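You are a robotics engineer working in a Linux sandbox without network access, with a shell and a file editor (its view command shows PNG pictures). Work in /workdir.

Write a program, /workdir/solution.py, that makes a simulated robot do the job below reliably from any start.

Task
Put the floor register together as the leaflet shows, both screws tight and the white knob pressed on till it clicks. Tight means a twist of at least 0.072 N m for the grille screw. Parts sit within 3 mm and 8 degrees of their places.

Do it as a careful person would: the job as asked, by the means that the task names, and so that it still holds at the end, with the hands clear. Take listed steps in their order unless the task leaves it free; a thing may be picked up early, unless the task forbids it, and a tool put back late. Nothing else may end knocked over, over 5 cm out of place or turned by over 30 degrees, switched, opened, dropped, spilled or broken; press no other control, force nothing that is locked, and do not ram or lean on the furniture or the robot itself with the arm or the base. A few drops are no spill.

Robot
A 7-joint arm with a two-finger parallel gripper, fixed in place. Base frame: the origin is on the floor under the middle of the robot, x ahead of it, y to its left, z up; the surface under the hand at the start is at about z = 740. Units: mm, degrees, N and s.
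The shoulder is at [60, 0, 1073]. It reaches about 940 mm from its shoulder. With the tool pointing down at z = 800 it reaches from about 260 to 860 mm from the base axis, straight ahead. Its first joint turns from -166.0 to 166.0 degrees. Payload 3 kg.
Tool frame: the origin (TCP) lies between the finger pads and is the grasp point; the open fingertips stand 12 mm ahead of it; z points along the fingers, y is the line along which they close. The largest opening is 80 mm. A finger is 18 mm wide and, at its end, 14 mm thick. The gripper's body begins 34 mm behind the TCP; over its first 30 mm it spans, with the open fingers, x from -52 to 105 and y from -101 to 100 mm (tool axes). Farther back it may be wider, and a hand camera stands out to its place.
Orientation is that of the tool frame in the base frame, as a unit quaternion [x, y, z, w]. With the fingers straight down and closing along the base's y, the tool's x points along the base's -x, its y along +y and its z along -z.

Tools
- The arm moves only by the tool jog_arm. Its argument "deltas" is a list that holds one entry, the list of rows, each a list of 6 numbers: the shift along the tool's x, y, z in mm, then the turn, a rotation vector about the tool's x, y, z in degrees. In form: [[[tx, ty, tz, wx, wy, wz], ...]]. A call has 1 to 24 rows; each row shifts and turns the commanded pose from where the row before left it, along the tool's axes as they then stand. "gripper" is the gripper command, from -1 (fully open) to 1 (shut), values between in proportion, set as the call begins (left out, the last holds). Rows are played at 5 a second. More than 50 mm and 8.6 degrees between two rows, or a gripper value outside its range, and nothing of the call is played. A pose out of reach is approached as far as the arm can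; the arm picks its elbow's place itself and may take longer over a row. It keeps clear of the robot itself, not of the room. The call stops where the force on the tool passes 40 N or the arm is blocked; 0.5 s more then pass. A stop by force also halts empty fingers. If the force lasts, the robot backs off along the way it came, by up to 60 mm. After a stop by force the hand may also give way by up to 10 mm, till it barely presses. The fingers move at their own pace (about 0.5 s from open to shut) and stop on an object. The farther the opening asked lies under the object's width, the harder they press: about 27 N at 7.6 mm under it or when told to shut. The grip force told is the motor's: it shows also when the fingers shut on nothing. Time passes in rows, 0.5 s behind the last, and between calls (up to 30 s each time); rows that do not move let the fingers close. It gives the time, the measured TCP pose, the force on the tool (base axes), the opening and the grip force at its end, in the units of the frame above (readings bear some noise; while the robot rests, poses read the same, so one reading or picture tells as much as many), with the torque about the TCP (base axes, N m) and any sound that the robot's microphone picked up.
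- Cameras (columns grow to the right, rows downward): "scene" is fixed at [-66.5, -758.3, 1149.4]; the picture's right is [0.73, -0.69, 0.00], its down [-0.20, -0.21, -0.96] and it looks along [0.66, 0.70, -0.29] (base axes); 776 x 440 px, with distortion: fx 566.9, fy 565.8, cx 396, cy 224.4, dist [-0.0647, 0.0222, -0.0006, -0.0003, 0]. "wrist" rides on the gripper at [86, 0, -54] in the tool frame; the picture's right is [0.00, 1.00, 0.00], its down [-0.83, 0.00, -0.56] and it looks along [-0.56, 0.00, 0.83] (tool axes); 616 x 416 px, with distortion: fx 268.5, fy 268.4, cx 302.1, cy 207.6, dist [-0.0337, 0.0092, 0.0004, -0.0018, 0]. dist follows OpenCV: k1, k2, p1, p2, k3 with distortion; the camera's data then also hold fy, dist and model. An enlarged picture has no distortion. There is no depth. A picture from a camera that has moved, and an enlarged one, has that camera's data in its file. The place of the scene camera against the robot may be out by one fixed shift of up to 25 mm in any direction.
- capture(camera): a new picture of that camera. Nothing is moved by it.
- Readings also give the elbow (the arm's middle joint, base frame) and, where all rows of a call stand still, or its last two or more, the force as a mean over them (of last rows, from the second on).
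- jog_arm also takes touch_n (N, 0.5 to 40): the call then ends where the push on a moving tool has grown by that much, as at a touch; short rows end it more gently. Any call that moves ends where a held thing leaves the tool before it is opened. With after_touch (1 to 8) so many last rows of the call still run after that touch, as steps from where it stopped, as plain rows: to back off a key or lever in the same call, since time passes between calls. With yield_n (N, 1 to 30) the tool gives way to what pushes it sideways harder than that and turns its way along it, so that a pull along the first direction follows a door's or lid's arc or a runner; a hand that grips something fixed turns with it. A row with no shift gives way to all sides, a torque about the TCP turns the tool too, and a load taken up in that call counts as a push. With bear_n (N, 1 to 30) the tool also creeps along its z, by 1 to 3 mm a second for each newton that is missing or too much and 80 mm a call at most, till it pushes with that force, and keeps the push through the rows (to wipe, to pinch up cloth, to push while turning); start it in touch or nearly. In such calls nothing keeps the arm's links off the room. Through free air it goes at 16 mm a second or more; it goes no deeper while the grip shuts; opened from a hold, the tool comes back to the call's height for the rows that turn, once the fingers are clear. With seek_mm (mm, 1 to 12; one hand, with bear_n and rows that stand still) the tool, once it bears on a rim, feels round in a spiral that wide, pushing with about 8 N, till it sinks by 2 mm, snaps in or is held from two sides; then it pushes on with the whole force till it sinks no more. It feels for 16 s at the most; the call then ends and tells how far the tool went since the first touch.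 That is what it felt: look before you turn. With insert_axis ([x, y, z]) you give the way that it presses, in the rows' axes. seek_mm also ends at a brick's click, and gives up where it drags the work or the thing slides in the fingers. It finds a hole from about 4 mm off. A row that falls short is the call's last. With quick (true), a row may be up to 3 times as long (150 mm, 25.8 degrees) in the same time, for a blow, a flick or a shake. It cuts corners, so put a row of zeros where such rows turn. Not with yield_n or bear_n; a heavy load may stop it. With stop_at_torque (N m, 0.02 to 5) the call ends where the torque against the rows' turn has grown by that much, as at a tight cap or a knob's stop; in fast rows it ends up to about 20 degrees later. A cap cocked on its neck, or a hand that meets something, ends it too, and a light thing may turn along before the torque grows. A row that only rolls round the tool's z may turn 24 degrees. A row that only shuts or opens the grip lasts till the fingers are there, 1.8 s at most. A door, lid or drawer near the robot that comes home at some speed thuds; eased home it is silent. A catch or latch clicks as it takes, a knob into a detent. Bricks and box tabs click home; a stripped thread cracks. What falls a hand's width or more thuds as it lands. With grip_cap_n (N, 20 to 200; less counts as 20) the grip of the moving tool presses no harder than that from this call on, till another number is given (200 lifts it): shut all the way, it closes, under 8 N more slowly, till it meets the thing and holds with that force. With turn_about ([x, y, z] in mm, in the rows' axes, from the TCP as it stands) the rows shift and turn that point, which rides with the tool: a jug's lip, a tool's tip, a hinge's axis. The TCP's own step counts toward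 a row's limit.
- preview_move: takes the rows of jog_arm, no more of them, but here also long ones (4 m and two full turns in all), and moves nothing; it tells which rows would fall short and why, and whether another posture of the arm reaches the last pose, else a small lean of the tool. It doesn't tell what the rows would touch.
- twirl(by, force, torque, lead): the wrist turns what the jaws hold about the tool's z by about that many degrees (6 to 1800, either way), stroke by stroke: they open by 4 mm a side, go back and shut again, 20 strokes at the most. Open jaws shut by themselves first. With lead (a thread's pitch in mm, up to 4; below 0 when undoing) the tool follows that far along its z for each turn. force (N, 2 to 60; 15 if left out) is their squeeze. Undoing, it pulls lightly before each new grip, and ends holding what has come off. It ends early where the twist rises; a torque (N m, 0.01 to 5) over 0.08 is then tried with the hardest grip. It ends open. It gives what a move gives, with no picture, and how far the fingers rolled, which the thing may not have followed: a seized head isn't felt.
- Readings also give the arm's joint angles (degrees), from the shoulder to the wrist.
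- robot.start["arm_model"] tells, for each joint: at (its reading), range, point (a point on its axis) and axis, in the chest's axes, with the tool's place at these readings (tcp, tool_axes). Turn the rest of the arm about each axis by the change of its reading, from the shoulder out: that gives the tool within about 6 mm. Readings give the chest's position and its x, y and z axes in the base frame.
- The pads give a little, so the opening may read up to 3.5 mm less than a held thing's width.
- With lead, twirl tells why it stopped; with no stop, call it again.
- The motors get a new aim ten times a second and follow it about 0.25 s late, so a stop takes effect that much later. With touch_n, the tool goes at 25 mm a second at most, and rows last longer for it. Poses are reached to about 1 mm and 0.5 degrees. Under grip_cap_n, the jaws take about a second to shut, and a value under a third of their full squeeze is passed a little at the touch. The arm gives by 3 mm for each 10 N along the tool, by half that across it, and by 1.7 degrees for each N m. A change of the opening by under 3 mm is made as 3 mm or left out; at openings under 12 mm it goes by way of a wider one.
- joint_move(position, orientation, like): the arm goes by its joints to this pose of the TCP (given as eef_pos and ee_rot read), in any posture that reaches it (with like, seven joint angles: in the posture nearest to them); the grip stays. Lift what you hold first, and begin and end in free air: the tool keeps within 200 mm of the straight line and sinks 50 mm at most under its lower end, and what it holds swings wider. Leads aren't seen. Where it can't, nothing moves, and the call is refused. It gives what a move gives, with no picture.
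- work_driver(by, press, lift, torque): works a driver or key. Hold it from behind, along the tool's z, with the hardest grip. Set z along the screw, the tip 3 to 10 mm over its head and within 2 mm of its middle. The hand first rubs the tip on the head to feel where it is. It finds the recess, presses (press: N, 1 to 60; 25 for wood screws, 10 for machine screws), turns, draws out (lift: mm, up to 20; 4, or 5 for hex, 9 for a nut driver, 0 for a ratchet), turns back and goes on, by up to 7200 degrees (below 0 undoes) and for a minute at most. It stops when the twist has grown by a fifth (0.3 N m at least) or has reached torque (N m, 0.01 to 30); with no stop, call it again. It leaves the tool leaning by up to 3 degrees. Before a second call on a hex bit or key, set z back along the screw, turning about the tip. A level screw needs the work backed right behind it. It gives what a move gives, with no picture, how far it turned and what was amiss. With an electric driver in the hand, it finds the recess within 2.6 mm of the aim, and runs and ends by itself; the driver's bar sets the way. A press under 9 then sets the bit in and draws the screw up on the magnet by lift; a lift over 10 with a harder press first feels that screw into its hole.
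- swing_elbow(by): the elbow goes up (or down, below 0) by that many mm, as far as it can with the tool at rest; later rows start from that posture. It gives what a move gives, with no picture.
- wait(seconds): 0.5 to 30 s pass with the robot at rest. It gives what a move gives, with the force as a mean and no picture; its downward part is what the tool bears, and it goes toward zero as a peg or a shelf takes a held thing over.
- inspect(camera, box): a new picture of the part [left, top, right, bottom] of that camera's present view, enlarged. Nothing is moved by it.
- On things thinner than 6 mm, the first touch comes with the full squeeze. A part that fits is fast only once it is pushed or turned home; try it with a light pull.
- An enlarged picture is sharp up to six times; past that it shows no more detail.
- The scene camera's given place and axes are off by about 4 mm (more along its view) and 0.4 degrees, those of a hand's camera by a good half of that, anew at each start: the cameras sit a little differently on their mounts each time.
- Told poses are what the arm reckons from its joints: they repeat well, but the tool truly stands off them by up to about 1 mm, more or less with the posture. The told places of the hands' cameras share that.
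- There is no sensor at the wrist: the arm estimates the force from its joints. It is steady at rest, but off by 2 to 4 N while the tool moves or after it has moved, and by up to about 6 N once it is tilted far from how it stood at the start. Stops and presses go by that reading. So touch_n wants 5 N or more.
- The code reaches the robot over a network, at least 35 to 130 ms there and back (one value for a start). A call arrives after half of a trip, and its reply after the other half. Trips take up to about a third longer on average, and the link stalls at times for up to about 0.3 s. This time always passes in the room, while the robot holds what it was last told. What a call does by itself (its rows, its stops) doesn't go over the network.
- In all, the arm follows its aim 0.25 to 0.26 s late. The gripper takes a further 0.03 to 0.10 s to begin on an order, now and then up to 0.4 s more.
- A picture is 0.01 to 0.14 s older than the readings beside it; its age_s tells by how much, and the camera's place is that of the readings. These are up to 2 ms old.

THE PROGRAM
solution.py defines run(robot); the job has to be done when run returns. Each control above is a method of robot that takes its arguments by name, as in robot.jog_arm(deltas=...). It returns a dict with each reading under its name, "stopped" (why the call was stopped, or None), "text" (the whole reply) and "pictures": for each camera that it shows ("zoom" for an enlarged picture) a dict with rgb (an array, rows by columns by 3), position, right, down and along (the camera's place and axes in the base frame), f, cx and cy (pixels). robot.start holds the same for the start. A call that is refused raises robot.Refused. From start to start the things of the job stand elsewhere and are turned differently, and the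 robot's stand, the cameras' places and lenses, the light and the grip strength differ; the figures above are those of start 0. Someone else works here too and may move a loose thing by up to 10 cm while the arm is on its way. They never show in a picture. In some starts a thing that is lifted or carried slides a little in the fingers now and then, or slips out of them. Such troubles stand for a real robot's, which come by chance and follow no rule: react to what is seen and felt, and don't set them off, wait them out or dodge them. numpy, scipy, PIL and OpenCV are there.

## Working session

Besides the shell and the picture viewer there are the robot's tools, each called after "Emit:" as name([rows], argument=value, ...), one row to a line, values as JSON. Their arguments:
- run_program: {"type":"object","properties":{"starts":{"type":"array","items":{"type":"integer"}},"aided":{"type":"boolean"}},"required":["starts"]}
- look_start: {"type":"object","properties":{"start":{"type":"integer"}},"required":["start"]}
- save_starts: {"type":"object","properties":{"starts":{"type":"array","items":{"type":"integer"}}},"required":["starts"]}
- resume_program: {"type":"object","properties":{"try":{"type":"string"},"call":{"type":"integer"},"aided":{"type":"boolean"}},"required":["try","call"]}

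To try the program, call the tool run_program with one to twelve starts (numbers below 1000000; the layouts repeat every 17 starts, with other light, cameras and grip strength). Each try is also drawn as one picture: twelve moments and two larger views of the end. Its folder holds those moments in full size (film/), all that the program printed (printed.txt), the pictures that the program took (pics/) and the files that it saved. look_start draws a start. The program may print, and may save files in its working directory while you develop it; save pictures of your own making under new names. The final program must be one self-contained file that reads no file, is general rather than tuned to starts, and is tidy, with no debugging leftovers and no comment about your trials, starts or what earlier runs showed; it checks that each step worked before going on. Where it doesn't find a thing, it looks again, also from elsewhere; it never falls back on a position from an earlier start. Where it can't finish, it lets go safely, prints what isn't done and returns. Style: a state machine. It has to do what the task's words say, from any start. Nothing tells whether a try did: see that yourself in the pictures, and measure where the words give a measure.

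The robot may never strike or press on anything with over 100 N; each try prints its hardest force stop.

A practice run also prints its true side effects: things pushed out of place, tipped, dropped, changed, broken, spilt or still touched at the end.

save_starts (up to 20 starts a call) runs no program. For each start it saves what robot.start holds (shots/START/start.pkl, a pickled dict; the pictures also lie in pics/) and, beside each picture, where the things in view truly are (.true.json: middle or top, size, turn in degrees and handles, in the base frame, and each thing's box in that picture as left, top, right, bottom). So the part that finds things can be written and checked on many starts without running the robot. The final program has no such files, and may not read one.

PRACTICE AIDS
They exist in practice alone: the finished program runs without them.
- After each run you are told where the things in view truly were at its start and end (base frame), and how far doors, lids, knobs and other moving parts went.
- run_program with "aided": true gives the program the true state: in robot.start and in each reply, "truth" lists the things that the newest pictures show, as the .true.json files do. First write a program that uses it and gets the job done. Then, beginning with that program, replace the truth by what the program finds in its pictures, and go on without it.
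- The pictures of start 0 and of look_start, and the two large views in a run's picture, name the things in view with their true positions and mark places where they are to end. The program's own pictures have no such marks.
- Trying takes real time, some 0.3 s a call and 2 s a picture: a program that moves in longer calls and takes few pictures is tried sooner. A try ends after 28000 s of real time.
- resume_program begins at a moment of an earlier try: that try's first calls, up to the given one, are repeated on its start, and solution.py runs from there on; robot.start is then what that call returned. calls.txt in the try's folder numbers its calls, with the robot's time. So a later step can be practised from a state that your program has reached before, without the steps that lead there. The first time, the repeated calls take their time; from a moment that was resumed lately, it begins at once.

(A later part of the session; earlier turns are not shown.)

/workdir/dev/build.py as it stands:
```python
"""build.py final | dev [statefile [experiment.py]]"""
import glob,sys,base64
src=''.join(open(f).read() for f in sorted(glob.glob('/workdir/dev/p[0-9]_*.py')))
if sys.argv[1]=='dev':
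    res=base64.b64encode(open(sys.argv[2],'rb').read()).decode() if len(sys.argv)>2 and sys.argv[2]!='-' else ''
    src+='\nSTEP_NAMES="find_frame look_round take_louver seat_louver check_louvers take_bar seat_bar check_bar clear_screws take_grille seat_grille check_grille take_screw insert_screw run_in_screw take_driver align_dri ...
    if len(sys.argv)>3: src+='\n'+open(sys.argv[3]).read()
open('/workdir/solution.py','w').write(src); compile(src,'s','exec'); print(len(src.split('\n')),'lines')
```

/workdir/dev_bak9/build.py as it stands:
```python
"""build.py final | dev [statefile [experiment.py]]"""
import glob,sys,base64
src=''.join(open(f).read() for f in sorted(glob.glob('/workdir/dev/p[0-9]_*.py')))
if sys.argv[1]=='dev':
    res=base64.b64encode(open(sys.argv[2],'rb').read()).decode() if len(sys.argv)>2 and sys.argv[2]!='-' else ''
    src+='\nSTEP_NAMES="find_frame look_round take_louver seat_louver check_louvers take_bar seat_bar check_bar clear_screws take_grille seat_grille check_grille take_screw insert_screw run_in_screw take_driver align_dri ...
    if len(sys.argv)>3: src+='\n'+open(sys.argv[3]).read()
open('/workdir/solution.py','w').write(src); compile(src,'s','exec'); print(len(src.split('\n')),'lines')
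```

```bash
cd /workdir && python3 dev/build.py dev && python3 dev/lint.py | grep -v "unused local\|undefined log"; cat dev/p4_job.py | sed -n 1,370p
```

```text
2821 lines
used once: []
unknown attrs: {'TONES'}
long lines 10 of 2664


# ---------------------------------------------------------------- finding and handling things

class Sought(NamedTuple):
    """How a kind of thing is sought: by which mark at which level, and how it lies from there."""
    shape: Shape
    mark: Shape
    level: float
    yaws: range
    apart: tuple
    least: float
    lies: tuple = ((0, 0, 0, 0, 0, 0),)


class Long(NamedTuple):
    """A long thing in any attitude shows its tone within radius of its spine's x axis."""
    shape: Shape
    tone: str
    spine: np.ndarray
    length: float
    radius: float
    spins: tuple


class Grip(NamedTuple):
    """Where a thing can be pinched: the point, the line along which, and its width there."""
    point: tuple
    across: tuple
    width: float
    cost: float = 0.0


SOUGHT = {
    "grille": Sought(GRILLE, GRILLE, 11, range(0, 180, 2), (250, 100), 0.35),
    "tie bar": Sought(BAR, BAR, 22, range(0, 180, 2), (250, 30), 0.25, ((0, 0, 5, 0, 0, 0),)),
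    "driver": Sought(DRIVER_CAPS, DRIVER, 16, range(0, 360, 3), (40, 40), 0.12, (DRIVER_LIE,)),
    "louver": Sought(LOUVER, BLADE, 1, range(0, 180, 4), (30, 80), 0.2,
                     ((-2.5, 0, 0, 0, 0, 0), (2.5, 0, 0, 0, 0, 180))),
    "knob": Sought(KNOB, KNOB, 17, range(1), (30, 30), 0.3),
    "screw": Sought(SCREW, SCREW, 6, range(0, 360, 30), (25, 25), 0.3),
    "block": Sought(BLOCK, BLOCK, 15, range(0, 180, 6), (70, 40), 0.23),
}
SPINS = tuple(range(0, 360, 30))
LONG = {
    "louver": [Long(LOUVER, "brass", make_pose([-17.1, 0, 2.5], turn_z(90)), 102, 7, SPINS),
               Long(LOUVER, "grey", make_pose([2.5, 0, 0.6], turn_z(90)), 88, 22, SPINS)],
    "tie bar": [Long(BAR_BACK, "red", make_pose([0, 0, 12]), 276, 16, SPINS)],
    "grille": [Long(GRILLE, "copper", make_pose([0, 0, 9]), 350, 80, (0, 10, -10, 20, -20, 32, -32))],
    "driver": [Long(DRIVER_CAPS, "brass", make_pose([25.5, 0, 0]), 101, 22, (0,))],
}
TAB_EDGES = Grip((0, 0, 37.5), (1, 0, 0), 15)
GRIPS = {
    "louver": [Grip((0, 0, 14), (0, 1, 0), 12), Grip((0, 0, 14), (1, 0, 0), 16, 1)]
    + [Grip((0, y, 1.5), (1, 0, 0), 39.5, 3) for y in (-26, 26)]
    + [Grip((x, y, 1), (0, 0, 1), 3, 3) for x in (-14, 14) for y in (-26, 26)],
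    "tie bar": [Grip((0, 0, 36), (0, 1, 0), 4), TAB_EDGES],
    "grille": [Grip((0, 0, 8), (0, 1, 0), 22)],
    "driver": [Grip((x, 0, 0), (0, 1, 0), 32, abs(x - 22) / 8) for x in (4, 22)],
    "knob": [Grip((0, 0, 8), (0, 1, 0), 19.5), Grip((0, 0, 9), (0, 0, 1), 18, 2)],
}
LAYING_TURNS = np.array([hand_down(0, tilt, roll) for tilt in range(-46, 43, 2) for roll in range(-14, 15, 2)])
ROUND_ABOUT = {"driver": (1, 0, 0), "knob": (0, 0, 1)}
# How far a load keeps from the open register until it has to go over it.
BERTH = {"louver": 78, "screw": 30, "knob": 30}
FLAT = (8, 8, 0, 0, 0, 8)
TIP_REACH = 12.5
CLEARANCE = 22.0
EASY_REACH = 800.0
MISHAP_REACH = (40, 40, 40, 22, 22, 35)


class Hands:
    """Looking, moving, picking up and putting down; the job's steps build on these.

    held is the thing in the fingers, with its pose in the tool's axes. stray is a thing that was
    let go or lost and has not been seen since, with the pose that it is thought to have. mishaps
    are the poses at which the empty hand lately failed; plans keep away from them.
    """

    def __init__(self, robot):
        self.robot = robot
        self.arm = Arm(robot)
        self.camera = Camera(robot, self.arm)
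        self.bench = None
        self.calibrated = False
        self.surveys = itertools.count()
        self.chance = np.random.default_rng(0)
        self.held, self.stray = None, None
        self.home, self.widths = None, None
        self.mishaps = []

    # -- moving

    def load(self):
        """Points over the held thing, in the tool's axes."""
        if self.held is None:
            return ()
        return apply(self.held.pose, np.concatenate([skin(b, 10) for b in BULK[self.held.kind]]))

    def clear_level(self, pose, opening, load):
        """(level, room): the lowest level, from this pose up, with room to spare, or with most."""
        rooms = {}
        for lift in (0, 8, 16, 28, 40, 55, 70, 90, 115, 150, 200, 270, 350):
            rooms[lift] = self.bench.room(raised(pose, lift), opening, load=load)
            if rooms[lift] >= CLEARANCE:
                break
        lift = max(rooms, key=lambda lift: rooms[lift] - lift / 100)
        return pose[2, 3] + lift, rooms[lift]

    def route(self, stops, opening, step):
        """(poses, least room) over whatever stands between the stops; a load goes no higher than need be."""
        poses, load = [stops[0].copy()], self.load()
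        for start, goal in zip(stops, stops[1:]):
            corners = np.array([start[:2, 3], goal[:2, 3]])
            if self.held and self.held.kind in BERTH:
                corners = self.bench.way_round(start[:3, 3], goal[:3, 3], BERTH[self.held.kind])
            run = np.r_[0, np.cumsum(np.linalg.norm(np.diff(corners, axis=0), axis=1) + 0.1)]
            leg = way(start, goal, math.inf, 7.5, fewest=run[-1] / (step - 2))
            for pose, at in zip(leg, np.linspace(0, run[-1], len(leg) + 1)[1:]):
                pose[:2, 3] = [np.interp(at, run, corners[:, axis]) for axis in (0, 1)]
            poses += leg
        if self.held:
            for pose in poses:
                pose[2, 3] = min(stops[0][2, 3], stops[-1][2, 3])
        levels, rooms = zip(*[self.clear_level(pose, opening, load) for pose in poses])
        for index, pose in enumerate(poses):
            pose[2, 3] = max(levels[max(0, index - 1):index + 2])
        return poses, min(rooms[1:])

    def open_air(self, pose):
        """This pose, moved to where nothing tall stands near."""
        x, _, z = apply(inverse(self.bench.pose), pose[:3, 3])
        return make_pose(self.bench.at(np.clip(x, -280, 280), -110, z), pose[:3, :3])

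    def travel(self, goal, width=None):
        """To the goal; where something tall is in the way, the hand turns in the open."""
        arm = self.arm
        opening, step = max(arm.width, width or 0), 28 if self.held else 40
        if self.bench.room(goal, opening, load=self.load()) < -1:
            raise Trouble("no room for the hand")
        poses, room = self.route([arm.aim, goal], opening, step)
        if room < 10:
            detour = self.route([arm.aim, self.open_air(arm.aim), self.open_air(goal), goal], opening, step)
            poses, room = detour if detour[1] > room + 2 else (poses, room)
        if room < 2:
            raise Trouble("no free way for the hand")
        options = {} if width is None else {"gripper": 1 - width / 40}
        arm.go(*poses, goal, step=step, **options)

    def untangle(self):
        """After falling short of a pose: back to an easy posture, and plan with more care."""
        arm = self.arm
        arm.caution = min(1.2 * arm.caution, 1.8)
        if self.bench and not self.held:
            place = self.open_air(raised(arm.aim, 220 - arm.height))[:3, 3]
            with contextlib.suppress(OutOfReach):
                self.travel(make_pose(place, hand_down(heading(place) + 45)))
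        arm.do("swing_elbow", by=400)

    def cheapest(self, offers, but=(), least_room=1.5, spare=0.0, load=()):
        """Of (cost, pose, opening, ...) offers, the best for cost, free room and easy reach."""
        best, least = None, np.inf
        for offer in sorted(offers, key=lambda offer: offer[0]):
            strain = self.arm.strain(offer[1])
            cost = offer[0] + 6 * strain ** 2
            if strain < 1 and cost < least:
                cost += sum(6 * math.exp(-np.sum((offset(mishap, offer[1]) / MISHAP_REACH) ** 2))
                            for mishap in self.mishaps)
                room = self.bench.room(offer[1], offer[2], but, load, spare)
                cost += 0.06 * max(0, 12 - room) ** 2
                if room >= least_room and cost < least:
                    best, least = (cost,) + offer[1:], cost
        return best

    def free_spots(self):
        spots = [self.bench.at(x, y) for x in range(-440, 441, 55) for y in range(-170, 101, 45)]
        return [spot for spot in spots
                if min(thing.distance(spot[None]) for thing in self.bench.things) > 50]

    # -- looking

    def face(self, target, distance, yaw=None, elevation=80, width=None):
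        """Takes the camera to look at the target from about that side."""
        yaw = heading(target) if yaw is None else yaw
        offers = []
        for aside, lower, farther in itertools.product(
                (0, 20, -20, 45, -45, 90, -90, 135, -135, 180), (0, 10, 20, 32, -12), (1, 1.3, 1.7)):
            hand = self.camera.vantage(target, distance * farther, yaw + aside, elevation - lower)
            if self.arm.strain(hand) < 0.7:
                hidden = self.bench.hides(target, apply(hand, self.camera.mount[:3, 3]))
                offers.append((abs(aside) / 20 + abs(lower) / 8 + (farther - 1) * 8 + 9 * hidden,
                               hand, max(self.arm.width, width or 0)))
        best = self.cheapest(offers, least_room=20)
        if best is None:
            raise OutOfReach("no place to look from")
        with contextlib.suppress(OutOfReach):
            self.travel(best[1], width)

    def snap(self, target, span):
        """An enlarged picture that reaches span to either side of the target."""
        lens = self.arm.pose @ self.camera.mount
        return self.camera.take(target + box(span, 0.6 * span, 0) @ lens[:3, :3].T)

    def view(self, target, distance, yaw=None, elevation=80, span=None, width=None):
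        self.face(target, distance, yaw, elevation, width)
        return self.camera.take() if span is None else self.snap(target, span)

    def close_up(self, shape, pose, margin):
        """A picture of a shape from where the hand stands."""
        around = box(*[(low - margin, high + margin) for low, high
                       in zip(shape.corners.min(0), shape.corners.max(0))])
        return self.camera.take(apply(pose, around))

    def lookouts(self, again):
        """Takes the camera over each part of the table in turn, the nearest first."""
        spots = [(-300, -120), (-420, 120), (0, 0), (400, 120), (300, -120)] if again else [
            (-370, -30), (0, 20), (370, -30)]
        while spots:
            spot = min(spots, key=lambda s: np.linalg.norm(self.bench.at(*s) - self.arm.pose[:3, 3]))
            spots.remove(spot)
            try:
                self.face(self.bench.at(*spot), 400 if again else 440,
                          yaw_of(self.bench.pose) + (110 if again else 90), 85, 4 if again else 80)
            except OutOfReach:
                continue
            yield spot

    def survey(self):
        """Pictures of the whole table, and in them the loose things that are not known yet."""
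        bench = self.bench
        pictures = [self.camera.take() for _ in self.lookouts(again=next(self.surveys) % 2)]
        self.find_leaflet(pictures)
        for kind, count in self.wanted().items():
            if len(bench.all(kind)) < count:
                self.find(kind, count, pictures)

    def wanted(self):
        raise NotImplementedError

    def find_leaflet(self, pictures):
        bench = self.bench
        known = bench.all("leaflet")
        spots = apply(bench.pose, list(itertools.product(range(-320, 321, 8), range(70, 300, 8), [0])))
        guesses = []
        for yaw in yaw_of(bench.pose) + np.arange(-30, 31, 3):
            contrast = outline_contrast(LEAFLET, pictures, spots, turn_z(yaw))
            guesses.append((contrast.max(), make_pose(spots[contrast.argmax()], turn_z(yaw))))
        guesses.sort(key=lambda guess: -guess[0])
        best = best_fit(fit_shape(LEAFLET, pictures, pose, FLAT, 8, slack=1.5) for _, pose in guesses[:3])
        if best.score > 0.35:
            bench.forget(*known)
            bench.add("leaflet", best.pose)
        elif not known:
            raise Trouble("the leaflet is not in sight")

    def find(self, kind, count, pictures):
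        sought, bench = SOUGHT[kind], self.bench
        hiders = bench.hiders([t for t in bench.things if t.kind in ("stand", "screw")], 1)
        plan = Plan(pictures, nudged(bench.pose, [-10, 10, sought.level, 0, 0, 0]), (565, 285), 2,
                    hiders)
        matches = plan.search(sought.mark, sought.yaws, 7, sought.apart, count + 3, sought.least)
        fits = [(fit_shape(sought.shape, pictures, nudged(pose, lie), FLAT, 8, hiders, 1.2), match)
                for pose, match in matches for lie in sought.lies]
        for fit, _ in sorted(fits, key=lambda pair: -pair[0].score * pair[1]):
            body = apply(fit.pose, sought.shape.middle + box(4, 4, 0) - sought.shape.middle[2] * UP)
            fresh = all(thing.distance(body) > 8 for thing in bench.all(kind))
            if fresh and fit.score > 0.42 and len(bench.all(kind)) < count:
                bench.add(kind, fit.pose)

    def need(self, kind):
        """The known things of a kind; looks for them, twice if need be, where there is none."""
        for _ in range(2):
            if not self.bench.all(kind):
                self.survey()
        if not self.bench.all(kind):
            self.stray = Thing(kind, self.bench.pose)
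            raise Trouble(f"no {kind} in sight")
        return self.bench.all(kind)

    def make_stray(self, thing):
        self.bench.forget(thing)
        self.stray = thing

    def lose(self, thing, why):
        """The trouble that a known thing has to be sought anew."""
        self.make_stray(thing)
        thing.setbacks += 1
        return Trouble(why)

    def refit(self, thing, shape, pictures, spread=FLAT, reach=8, least=0.55):
        """Corrects a thing's pose from nearer pictures."""
        hiders = self.bench.hiders([thing] + self.bench.all("stand") + self.bench.all("louver"))
        fit = fit_shape(shape, pictures, thing.pose, spread, reach, hiders)
        if fit.score < least:
            raise self.lose(thing, f"the {thing.kind} is not where it was")
        thing.pose = fit.pose

    def check_hold(self, shape, picture, spread, reach=6, least=0.5, about=0.0):
        """Measures how the held thing sits in the fingers; spread holds at x = about."""
        hand, pivot = self.arm.pose, make_pose([about, 0, 0])
        shape = Shape(*[(tone, corners - [about, 0, 0]) for tone, corners in shape.solids],
                      sharp=shape.sharp)
        guess = hand @ self.held.pose @ pivot
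        fit = best_fit(fit_shape(shape, [picture], raised(guess, -sag), spread, near)
                       for sag, near in ((0, 1.5), (2.5, 1.5), (5, 1.5), (0, reach)))
        if fit.score < least:
            raise Trouble(f"the {self.held.kind} does not sit in the fingers as it should")
        self.held.pose = inverse(hand) @ fit.pose @ inverse(pivot)

    # -- finding a thing in any attitude

    def lookalikes(self, margin):
        """The parts of known things whose colour could be taken for another thing's."""
        return [(pose, corners + margin * np.sign(corners - corners.mean(0)))
                for thing in self.bench.things if thing.kind not in ("frame", "grille", "wall")
                for pose, corners in thing.boxes()[:1]]

    def search(self, kind, place):
        """The pose of a thing that was last known near the place, or None."""
        spots = [self.bench.at(x, y) for x in (-420, -210, 0, 210, 420) for y in (-150, 50)]
        spots += [apply(grille.pose, [0, 0, 11]) for grille in self.bench.all("grille") if kind not in LONG]
        spots.sort(key=lambda spot: np.linalg.norm(spot - place))
        for spot in [np.r_[place[:2], TABLE]] + spots:
            with contextlib.suppress(OutOfReach):
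                pose = self.search_long(kind, spot) if kind in LONG else self.search_small(kind, spot)
                if pose is not None:
                    return pose
        return None

    def search_small(self, kind, spot):
        sought, bench = SOUGHT[kind], self.bench
        picture = self.view(spot, 300, None, 86, 170, 80)
        on_grille = spot[2] > TABLE + 5
        if kind == "screw":
            hiders = [apply(*part) for part in self.lookalikes(1)]
        else:
            hiders = [grille.solids(2)[0] for grille in bench.all("grille") if not on_grille]
        plan = Plan([picture], make_pose(spot + sought.level * UP), (200, 200), 1, hiders)
        for pose, _ in plan.search(sought.mark, sought.yaws, 5, sought.apart, 6 if on_grille else 3,
                                   0.8 * sought.least):
            pixel = picture.project(apply(pose, sought.mark.middle * [1, 1, 0]))
            level = bench.level_under(picture.on_level(pixel, TABLE + 70))
            place = picture.on_level(pixel, level + sought.level)
            if bench.bears(place):
                pose = self.locate_screw(place) if kind == "screw" else self.locate_knob(place - 7.5 * UP)
                if pose is not None:
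                    return pose
        return None

    def locate_screw(self, place):
        """The pose of the brass speck at this place, if it is a screw; a side view may be blocked."""
        fits = []
        for side in (45, -85, 140):
            with contextlib.suppress(OutOfReach):
                fits.append(self.fit_screw(place, side))
                if not 0.45 < fits[-1].score < 0.72:
                    break
        best = best_fit(fits)
        # Inside the register the end of a louver's rod looks much like a screw.
        return best.pose if best.score > (0.72 if best.score and best.pose[2, 3] > TABLE + 25 else 0.6) else None

    def fit_screw(self, place, side):
        pictures, rays = [], []
        for aside, elevation in ((-35, 82), (side, 55)):
            picture = self.view(place, 165, heading(place) + aside, elevation, span=34, width=40)
            pixel = picture.speck("brass", place, 25, (40, 260))
            if pixel is None:
                return best_fit([])
            pictures.append(picture)
```

```bash
cd /workdir && cat dev/p4_job.py | sed -n 371,710p
```

```text
            rays.append((picture.eye, picture.ray(pixel)))
            place = picture.on_level(pixel, place[2])
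        middle = meeting(rays, place)
        for picture, (eye, ray) in zip(pictures, rays):
            picture.pose = shifted(picture.pose, middle - eye - ((middle - eye) @ ray) * ray)
        guesses = [nudged(make_pose(middle, turn_z(yaw) @ turn([0, pitch, 0])), [-6.5, 0, 0, 0, 0, 0])
                   for pitch in range(-81, 90, 18) for yaw in range(0, 360, 15)]
        guesses.sort(key=lambda pose: -sum(
            sample(p.tone("brass"), p.project(apply(pose, SCREW.corners * 0.9))).mean() for p in pictures))
        return best_fit(fit_shape(SCREW, pictures, guess, (3, 3, 3, 0, 25, 25), 3, slack=0.5)
                        for guess in guesses[:4])

    def locate_knob(self, middle):
        """Looks at a white speck from three sides; gives its pose if it is the knob."""
        pictures = self.three_views(middle, 42)
        best = fit_by_sight_lines(KNOB, pictures, make_pose(middle - 9 * UP))
        if best.score > 0.55:
            face = apply(best.pose, drum(2, [(18, 1.5), (18, 6.2)]))
            bore, ring = sample(pictures[1].tone("white"), pictures[1].project(face)).reshape(2, -1).mean(1)
            pose = nudged(best.pose, [0, 0, 18, 180, 0, 0]) if bore < ring - 0.4 else best.pose
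        else:
            fits = []
            for pitch, pace in ((0, 360), (30, 60), (60, 30), (90, 10), (120, 30), (150, 60)):
                for yaw in range(0, 360, pace):
                    rot = turn_z(yaw) @ turn([0, pitch, 0])
                    fit = fit_by_sight_lines(KNOB_BODY, pictures, make_pose(middle - 9 * rot[:, 2], rot))
                    fits.append(fit._replace(score=fit.score + 0.05 * (pitch % 90 == 0)))
            best = best_fit(fits)
            pose = best.pose
        core = apply(pose, skin(box(5, 5, (4, 14)), 2.5))
        foreign = [np.mean(np.max([sample(picture.tone(tone), picture.project(core))
                                   for tone in ("copper", "brass", "dark")], 0) > 0.78) for picture in pictures]
        return pose if best.score > 0.45 and np.median(foreign) < 0.22 else None

    def three_views(self, place, span):
        return [self.view(place, 120 + 0.8 * span, heading(place) + side, elevation, span, 80)
                for side, elevation in ((50, 62), (0, 88), (-50, 62))]

    def spines(self, long, pictures, place, half):
        """The ends of the stretches of line round a place where a long thing may lie."""
        pitch = 2.5 if long.radius < 10 else 4.0
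        axes = [np.arange(at - half, at + half, pitch) for at in place[:2]]
        heights = np.arange(1, 230 if long.shape is DRIVER_CAPS else 100, pitch)
        points = np.stack(np.meshgrid(*axes, TABLE + heights), -1).reshape(-1, 3)
        known = [thing.solids(1)[0] for thing in self.bench.things if "louver" in thing.kind]
        if long.tone == "grey":
            known = self.bench.hiders(self.bench.all("grille"), 2)
        votes = votes_for(pictures, long.tone, points, min(2.5 * long.radius + 8, 80), known)
        # A thin rod may be hidden or dull in one of the pictures.
        for least in (3, 2) if long.radius < 10 else (3,):
            lines = list(self.lines_in(long, points[votes >= least]))
            if lines:
                break
        return lines

    def lines_in(self, long, points):
        points = points[self.bench.bears(points)]
        for pose, corners in self.lookalikes(5):
            points = points[box_gaps(corners, apply(inverse(pose), points)) > 0]
        points = points[::len(points) // 3000 + 1]
        for _ in range(3):
            if len(points) > 20:
                ends, near = line_through(points, long.radius, long.length, self.chance)
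                points = points[~near]
                if np.linalg.norm(ends[1] - ends[0]) > 0.25 * long.length:
                    yield ends

    def search_long(self, kind, spot):
        marks, visited = LONG[kind], []
        span, close = max(190, 0.75 * marks[0].length), 0.6 * marks[0].length + 50
        wide = self.three_views(spot + 20 * UP, span)
        middles = [ends.mean(0) for long in marks for ends in self.spines(long, wide, spot, span)]
        for middle in sorted(middles, key=lambda middle: np.linalg.norm(middle - spot) // 60):
            if all(np.linalg.norm(middle - other) > 25 for other in visited):
                visited.append(middle)
                fit = self.fit_near(kind, self.three_views(middle, close), middle, close)
                if fit.score > 0.45:
                    return fit.pose
        return None

    def fit_near(self, kind, pictures, place, half):
        """The best fit round a place of a long thing that is not one of those known."""
        marks = [np.zeros(3), LONG[kind][0].spine[:3, 3]]
        known = [apply(thing.pose, marks) for thing in self.bench.things if kind in thing.kind]
        fits = [self.fit_long(long, pictures, ends) for long in LONG[kind]
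                for ends in self.spines(long, pictures, place, half)[:1]]
        return best_fit(fit for fit in fits if all(
            np.linalg.norm(other - apply(fit.pose, marks), axis=1).min() > 8 for other in known))

    def fit_long(self, long, pictures, ends):
        """The best fit of a long thing whose spine runs through the ends."""
        def fit_at(spine):
            fit = fit_shape(long.shape, pictures, spine @ inverse(long.spine), (5, 5, 5, 10, 10, 10),
                            5 + long.length / 50, slack=0.8)
            corners = apply(fit.pose, long.shape.corners)
            sunk = np.any((corners[:, 2] < TABLE - 4) & self.bench.bears(corners))
            stemless = 1 - filling(BAR.solids[-1], fit.pose, pictures) if long.shape is BAR_BACK else 0
            return fit._replace(score=fit.score + 0.05 * (fit.pose[2, 2] - 1) - 0.5 * sunk - 0.4 * stemless)

        spines = []
        for first, last in (ends, ends[::-1]):
            along, unseen = unit(last - first), long.length - np.linalg.norm(last - first)
            rot = turn_z(heading(along)) @ turn([0, angle_between(along, UP) - 90, 0])
            for slide, spin in itertools.product((-0.5, 0, 0.5) if unseen > 8 else (0,), long.spins):
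                spines.append(make_pose(ends.mean(0) + slide * unseen * along, rot @ turn([spin, 0, 0])))
        best = best_fit(map(fit_at, spines))
        for _ in range(2):
            best = best_fit([best] + [
                fit_at(nudged(best.pose @ long.spine, [slide * long.length, 0, 0, 0, 0, 0]))
                for slide in (0, 0.03, -0.03, 0.06, -0.06)])
        if long.shape is LOUVER and self.fork_evidence(best.pose, pictures) < 0:
            turned_over = fit_at(nudged(best.pose, [0, 0, 1.2, 180, 0, 0]) @ long.spine)
            return turned_over._replace(score=best.score)
        return best

    @staticmethod
    def fork_evidence(pose, pictures):
        """Above zero if a louver so posed looks rough on its fork's side and smooth on its back."""
        axes = np.meshgrid(np.arange(-9, 10, 0.7), np.arange(-10, 10, 0.7), [0.6])
        patch, evidence = apply(pose, np.stack(axes, -1)[:, :, 0]), 0.0
        for picture in pictures:
            shades = cv2.GaussianBlur(sample(picture.tone("shade"), picture.project(patch)), (0, 0), 1)
            rough = np.abs(cv2.Laplacian(shades, -1, ksize=3))[2:-2, 2:-2].mean()
            facing = unit(picture.eye - pose[:3, 3]) @ pose[:3, 2]
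            evidence += facing ** 3 * np.clip(np.log(rough / 0.09 + 1e-3), -2, 1)
        return evidence

    # -- picking up and putting down

    def take_hold(self, thing, grasp, widths):
        """From above the grasp: down, shut, and check that the opening lies within widths."""
        arm = self.arm
        above = arm.aim[2, 3] - grasp[2, 3]
        arm.go(raised(grasp, above), step=15)
        if arm.feel(-(above - 3) * UP, 10, step=5):
            raise self.lose(thing, f"something is in the way of the {thing.kind}")
        with contextlib.suppress(Trouble):
            arm.settle(grasp, (1.0, 0.8, 0.8), 2, touch_n=12)
        self.shut_on(thing, widths)

    def pinch(self, thing, grip, widths, aside=0.0, sink=2.5):
        """From above the grip: down till the fingertips touch, aside as far as is free, and shut."""
        arm = self.arm
        arm.go(raised(grip, arm.aim[2, 3] - grip[2, 3]), step=15)
        touched = arm.feel((grip[2, 3] + 14 - arm.aim[2, 3]) * UP, 10, step=5)
        if not touched:
            arm.settle(raised(grip, 14), (0.6, 0.6, 0.8), 3, touch_n=12)
            arm.feel(-(14 + sink) * UP, 6)
        if arm.pose[2, 3] > grip[2, 3] + 2.5:
            raise self.lose(thing, f"something is in the way of the {thing.kind}")
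        if aside:
            arm.rise(1.5)
            arm.feel(aside * unit(grip[:3, 0] * [1, 1, 0]), 5, step=1)
            arm.feel(-2.5 * UP, 5, step=1)
        self.shut_on(thing, widths)

    def shut_on(self, thing, widths):
        arm = self.arm
        opening = arm.width
        if not widths[0] < arm.grip(0) < widths[1]:
            arm.grip(opening)
            raise self.lose(thing, f"the fingers missed the {thing.kind}")
        self.bench.forget(thing)
        self.held, self.stray = Thing(thing.kind, inverse(arm.pose) @ thing.pose), None
        self.home, self.widths = thing.pose, widths

    def centre_hold(self, point=(0, 0, 0), across=(0, 1, 0)):
        """The jaws have centred this point of the held thing, and squared its sides there."""
        hold = self.held.pose
        line = hold[:3, :3] @ across
        rot = turn_onto(line, [0, np.sign(line[1]), 0]) @ hold[:3, :3]
        self.held.pose = make_pose(apply(hold, point) * [1, 0, 1] - rot @ point, rot)

    def hand_for(self, pose):
        """The hand's pose that brings the held thing to this pose."""
        return pose @ inverse(self.held.pose)

    def tip(self):
        """Where the working end of the held screw, driver or knob is."""
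        return apply(self.arm.pose @ self.held.pose, [TIPS[self.held.kind], 0, 0])

    def tip_is_at(self, point, direction):
        """A touch has shown that, along this direction, the tip is level with the point."""
        shift = direction * ((point - self.tip()) @ direction)
        self.held.pose = shifted(self.held.pose, shift @ self.arm.pose[:3, :3])

    def upright(self, tip, yaw):
        """The hand that holds the screw or driver plumb, with its tip at that point."""
        hold = self.held.pose
        rot = turn_onto(hand_down(yaw) @ hold[:3, 0], -UP) @ hand_down(yaw)
        return make_pose(tip - rot @ apply(hold, [TIPS[self.held.kind], 0, 0]), rot)

    def slant(self):
        """The slant of the held screw or driver."""
        return slant_of(self.held.pose[:3, 0])

    def propped(self, tip, yaw, lean, tilt):
        """The hand, so tilted, with the held thing's tip at a point and its shaft leaning so."""
        pivot = tip - TIPS[self.held.kind] * hand_down(yaw, lean)[:, 2]
        return make_pose(pivot - hand_down(yaw, tilt) @ self.held.place, hand_down(yaw, tilt))

    def swivelled(self, slant):
        """The held thing has been swung in the fingers to this slant."""
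        self.held.pose = make_pose(self.held.place,
                                   turn([0, slant - self.slant(), 0]) @ self.held.pose[:3, :3])

    def put_down(self, pose):
        """Lowers the held thing to about this pose until it rests there, and lets go."""
        self.travel(raised(self.hand_for(pose), 25))
        if not self.arm.feel(-17 * UP, 8, step=3):
            self.arm.feel(-16 * UP, 6)
        self.let_go(self.arm.width + 12, 50)

    def let_go(self, width, height):
        self.arm.grip(width)
        self.held, self.stray = None, Thing(self.held.kind, self.arm.pose @ self.held.pose)
        self.arm.rise(min(height, 15), step=5)
        self.arm.rise(height - min(height, 15), step=25)

    # -- righting a thing that lies awkwardly

    @staticmethod
    def righting(kind, up, turns):
        """(cost, turn): of these turns of the hand, the one that brings the tool's up nearest to up."""
        leans = np.degrees(np.arccos(np.clip(turns[:, 2] @ up, -1, 1)))
        costs = leans / (2 if kind == "tie bar" else 6) + 3 * np.abs(turns[:, 2, 1])
        return costs.min(), turns[costs.argmin()]

    def grip_offers(self, thing, pose, grip, skews):
        """(cost, hand, opening, pose, grip) for each way to put the fingers round this grip."""
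        point = apply(pose, grip.point)
        turns = LAYING_TURNS[LAYING_TURNS[:, 2, 0] > -(grip.point[2] + 18) / 100]
        for across in np.outer((1, -1), pose[:3, :3] @ grip.across):
            slope = 90 - angle_between(across, UP)
            rolls = {float(np.clip(slope + askew, -most, most)) for most in (4, 12, 22) for askew in skews
                     if abs(slope) < most + 28}
            for roll, skew, tilt in itertools.product(rolls, skews, (-48, -40, -28, -14, 0, 14)):
                rot = turn_z(heading(across) - 90 + skew) @ turn([roll, 0, 0]) @ hand_down(0, tilt)
                up = turn_onto(across @ rot, [0, 1, 0]) @ (pose[:3, 2] @ rot)
                righting = self.righting(thing.kind, up, turns)[0]
                if grip is TAB_EDGES:
                    righting = abs(slant_of(-up)) / 15 if -44 < slant_of(-up) < 47 else 25
                cost = (grip.cost + righting + abs(tilt) / 15 + abs(roll) / 10
                        + (abs(slope - roll) + abs(skew)) / 4)
                for depth, gap in itertools.product((2, 7, 10.5), (16, 9)):
                    hand = make_pose(point - rot @ [tilt * depth / 90, 0, depth], rot)
                    opening = grip.width + gap
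                    sunk = TABLE - apply(hand, np.concatenate(fingertips(opening)))[:, 2].min()
                    if sunk < 1.5:
                        yield (cost + depth / 5 + 12 / gap + self.chance.uniform(0, 1.5),
                               raised(hand, max(sunk, 0)), opening, pose, grip)

    def plan_rescue(self, thing, skews=(0,)):
        """Any grip on the thing, askew by one of these angles, after which it can be set down right."""
        axis = np.array(ROUND_ABOUT.get(thing.kind, (0, 0, 0)))
        poses = [thing.pose @ make_pose([0, 0, 0], turn(axis * spin))
                 for spin in (range(0, 360, 15) if axis.any() else [0])]
        offers = [offer for pose in poses for grip in GRIPS[thing.kind]
                  for offer in self.grip_offers(thing, pose, grip, skews)]
        if not axis.any():
            offers = [offer for offer in offers if self.arm.strain(offer[1]) < 1 and thing.distance(
                apply(offer[1], hand_skin(2 * math.ceil(offer[2] / 2))), hollow=True) > 1]
        return self.cheapest(offers, [thing], 0.5, spare=3)

    def can_stroke(self, thing, stroke, opening):
        """Whether the fingers can go down at the stroke's start and along it, meeting only the thing."""
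        hands = [hand for pair in zip(stroke, stroke[1:]) for hand in [pair[0]] + way(*pair, 25)]
        return (max(map(self.arm.strain, stroke)) < 0.9
                and thing.distance(apply(stroke[0], hand_skin(opening)), hollow=True) > 2
                and all(self.bench.room(hand, opening, spare=3) > 2 for hand in hands))

    def plan_topple(self, louver):
        """(stroke, opening): fingers to either side of the fork tip an overturned louver back."""
        across, along, fork = louver.pose[:3, :3].T
        if fork[2] > 0.2 or abs(along[2]) > 0.3:
            return None
        ahead = unit(np.cross(along, UP))
        ahead *= -np.sign(ahead @ (fork if fork[2] > -0.95 else across))
        edge = min(apply(louver.pose, [[20, 0, 0], [-20, 0, 2]]), key=lambda point: point @ ahead)
        floor = apply(louver.pose, LOUVER.corners)[:, 2].min()
        for lowest, tilt, side in itertools.product((4, 9, 14), (0, -20), (0, 180)):
            rot = hand_down(heading(ahead) + side, tilt)
            stroke = [make_pose(np.r_[(edge + run * ahead)[:2], floor + height] - TIP_REACH * rot[:, 2], rot)
                      for run, height in ((-18, lowest), (-9, lowest), (16, 21), (50, 21))]
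            if self.can_stroke(louver, stroke, 26):
                return stroke, 26
        return None

    def plan_push(self, thing):
        """(stroke, opening): shut fingers move a part of the thing into the open."""
        bench, offers = self.bench, []
        points = np.concatenate([apply(pose, skin(corners, 18)) for pose, corners in thing.boxes()])
        for point, angle in itertools.product(self.chance.permutation(points)[:100], range(0, 360, 30)):
            ahead = turn_z(angle)[:, 0]
            ends = np.array([point, point + 45 * ahead])
            far = np.maximum(np.linalg.norm(ends[:, :2], axis=1) - EASY_REACH, 0)
            before, after = np.min([other.gaps(ends) + 30 * (other.kind in GRIPS)
                                    for other in bench.things], 0) - 2 * far
            if after > before + 10 and bench.bears(point + 150 * ahead):
                tips = np.r_[point[:2], max(point[2] - 5, bench.level_under(point) + 1.5)]
                for side, tilt in itertools.product(range(0, 360, 90), (0, -20, -38)):
                    rot = hand_down(angle + side, tilt)
                    offers.append((before - after + abs(tilt) / 8 + self.chance.uniform(0, 10), [
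                        make_pose(tips + run * ahead - TIP_REACH * rot[:, 2], rot) for run in (-22, 45)]))
        for _, stroke in sorted(offers, key=lambda offer: offer[0]):
            if self.can_stroke(thing, stroke, 0):
                return stroke, 0
        raise Trouble(f"the {thing.kind} lies where the fingers cannot reach it")

    def plan_bed(self, wishes, holds, rest):
        """A pose for the held thing on the table: one of the wishes, or where a hold is easy.

        rest gives the axes, in the thing's own, that are to stand upright; holds are told in those.
        """
        hold, load = self.held.pose @ rest, self.load()
        low, body = np.r_[load, np.concatenate(fingertips(self.arm.width))], hand_skin(20)
        spare = (body[body[:, 2] < -15] @ LAYING_TURNS[:, 2].T).min(0) - (low @ LAYING_TURNS[:, 2].T).min(0)
        _, lean = self.righting(self.held.kind, hold[:3, 2], LAYING_TURNS[spare > 4.5])
        lowest = (low @ lean[2]).min()
        beds = [(-20, wish) for wish in wishes] + [
            (0, flat_pose(*spot[:2], yaw_of(self.bench.pose) + yaw))
            for spot in self.free_spots() for yaw in range(0, 360, 45)]
        offers = []
        for cost, bed in beds:
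            rot = turn_z(yaw_of(bed) - heading(lean @ hold[:3, 1]) + 90) @ lean
            hand = make_pose([*(bed[:3, 3] - rot @ hold[:3, 3])[:2], TABLE - lowest], rot)
            cost += (np.linalg.norm(hand[:3, 3] - self.arm.pose[:3, 3]) / 80 + self.chance.uniform(0, 1)
                     + min(6 * self.arm.strain(bed @ easy) + 12 * (self.bench.room(bed @ easy, 32) < 3)
                           for easy in holds))
            offers.append((cost, hand, self.arm.width + 12))
        plan = self.cheapest(offers, least_room=4, spare=8, load=load)
        if plan is None:
            raise Trouble(f"no free place for the {self.held.kind}")
        return plan[1] @ self.held.pose
```

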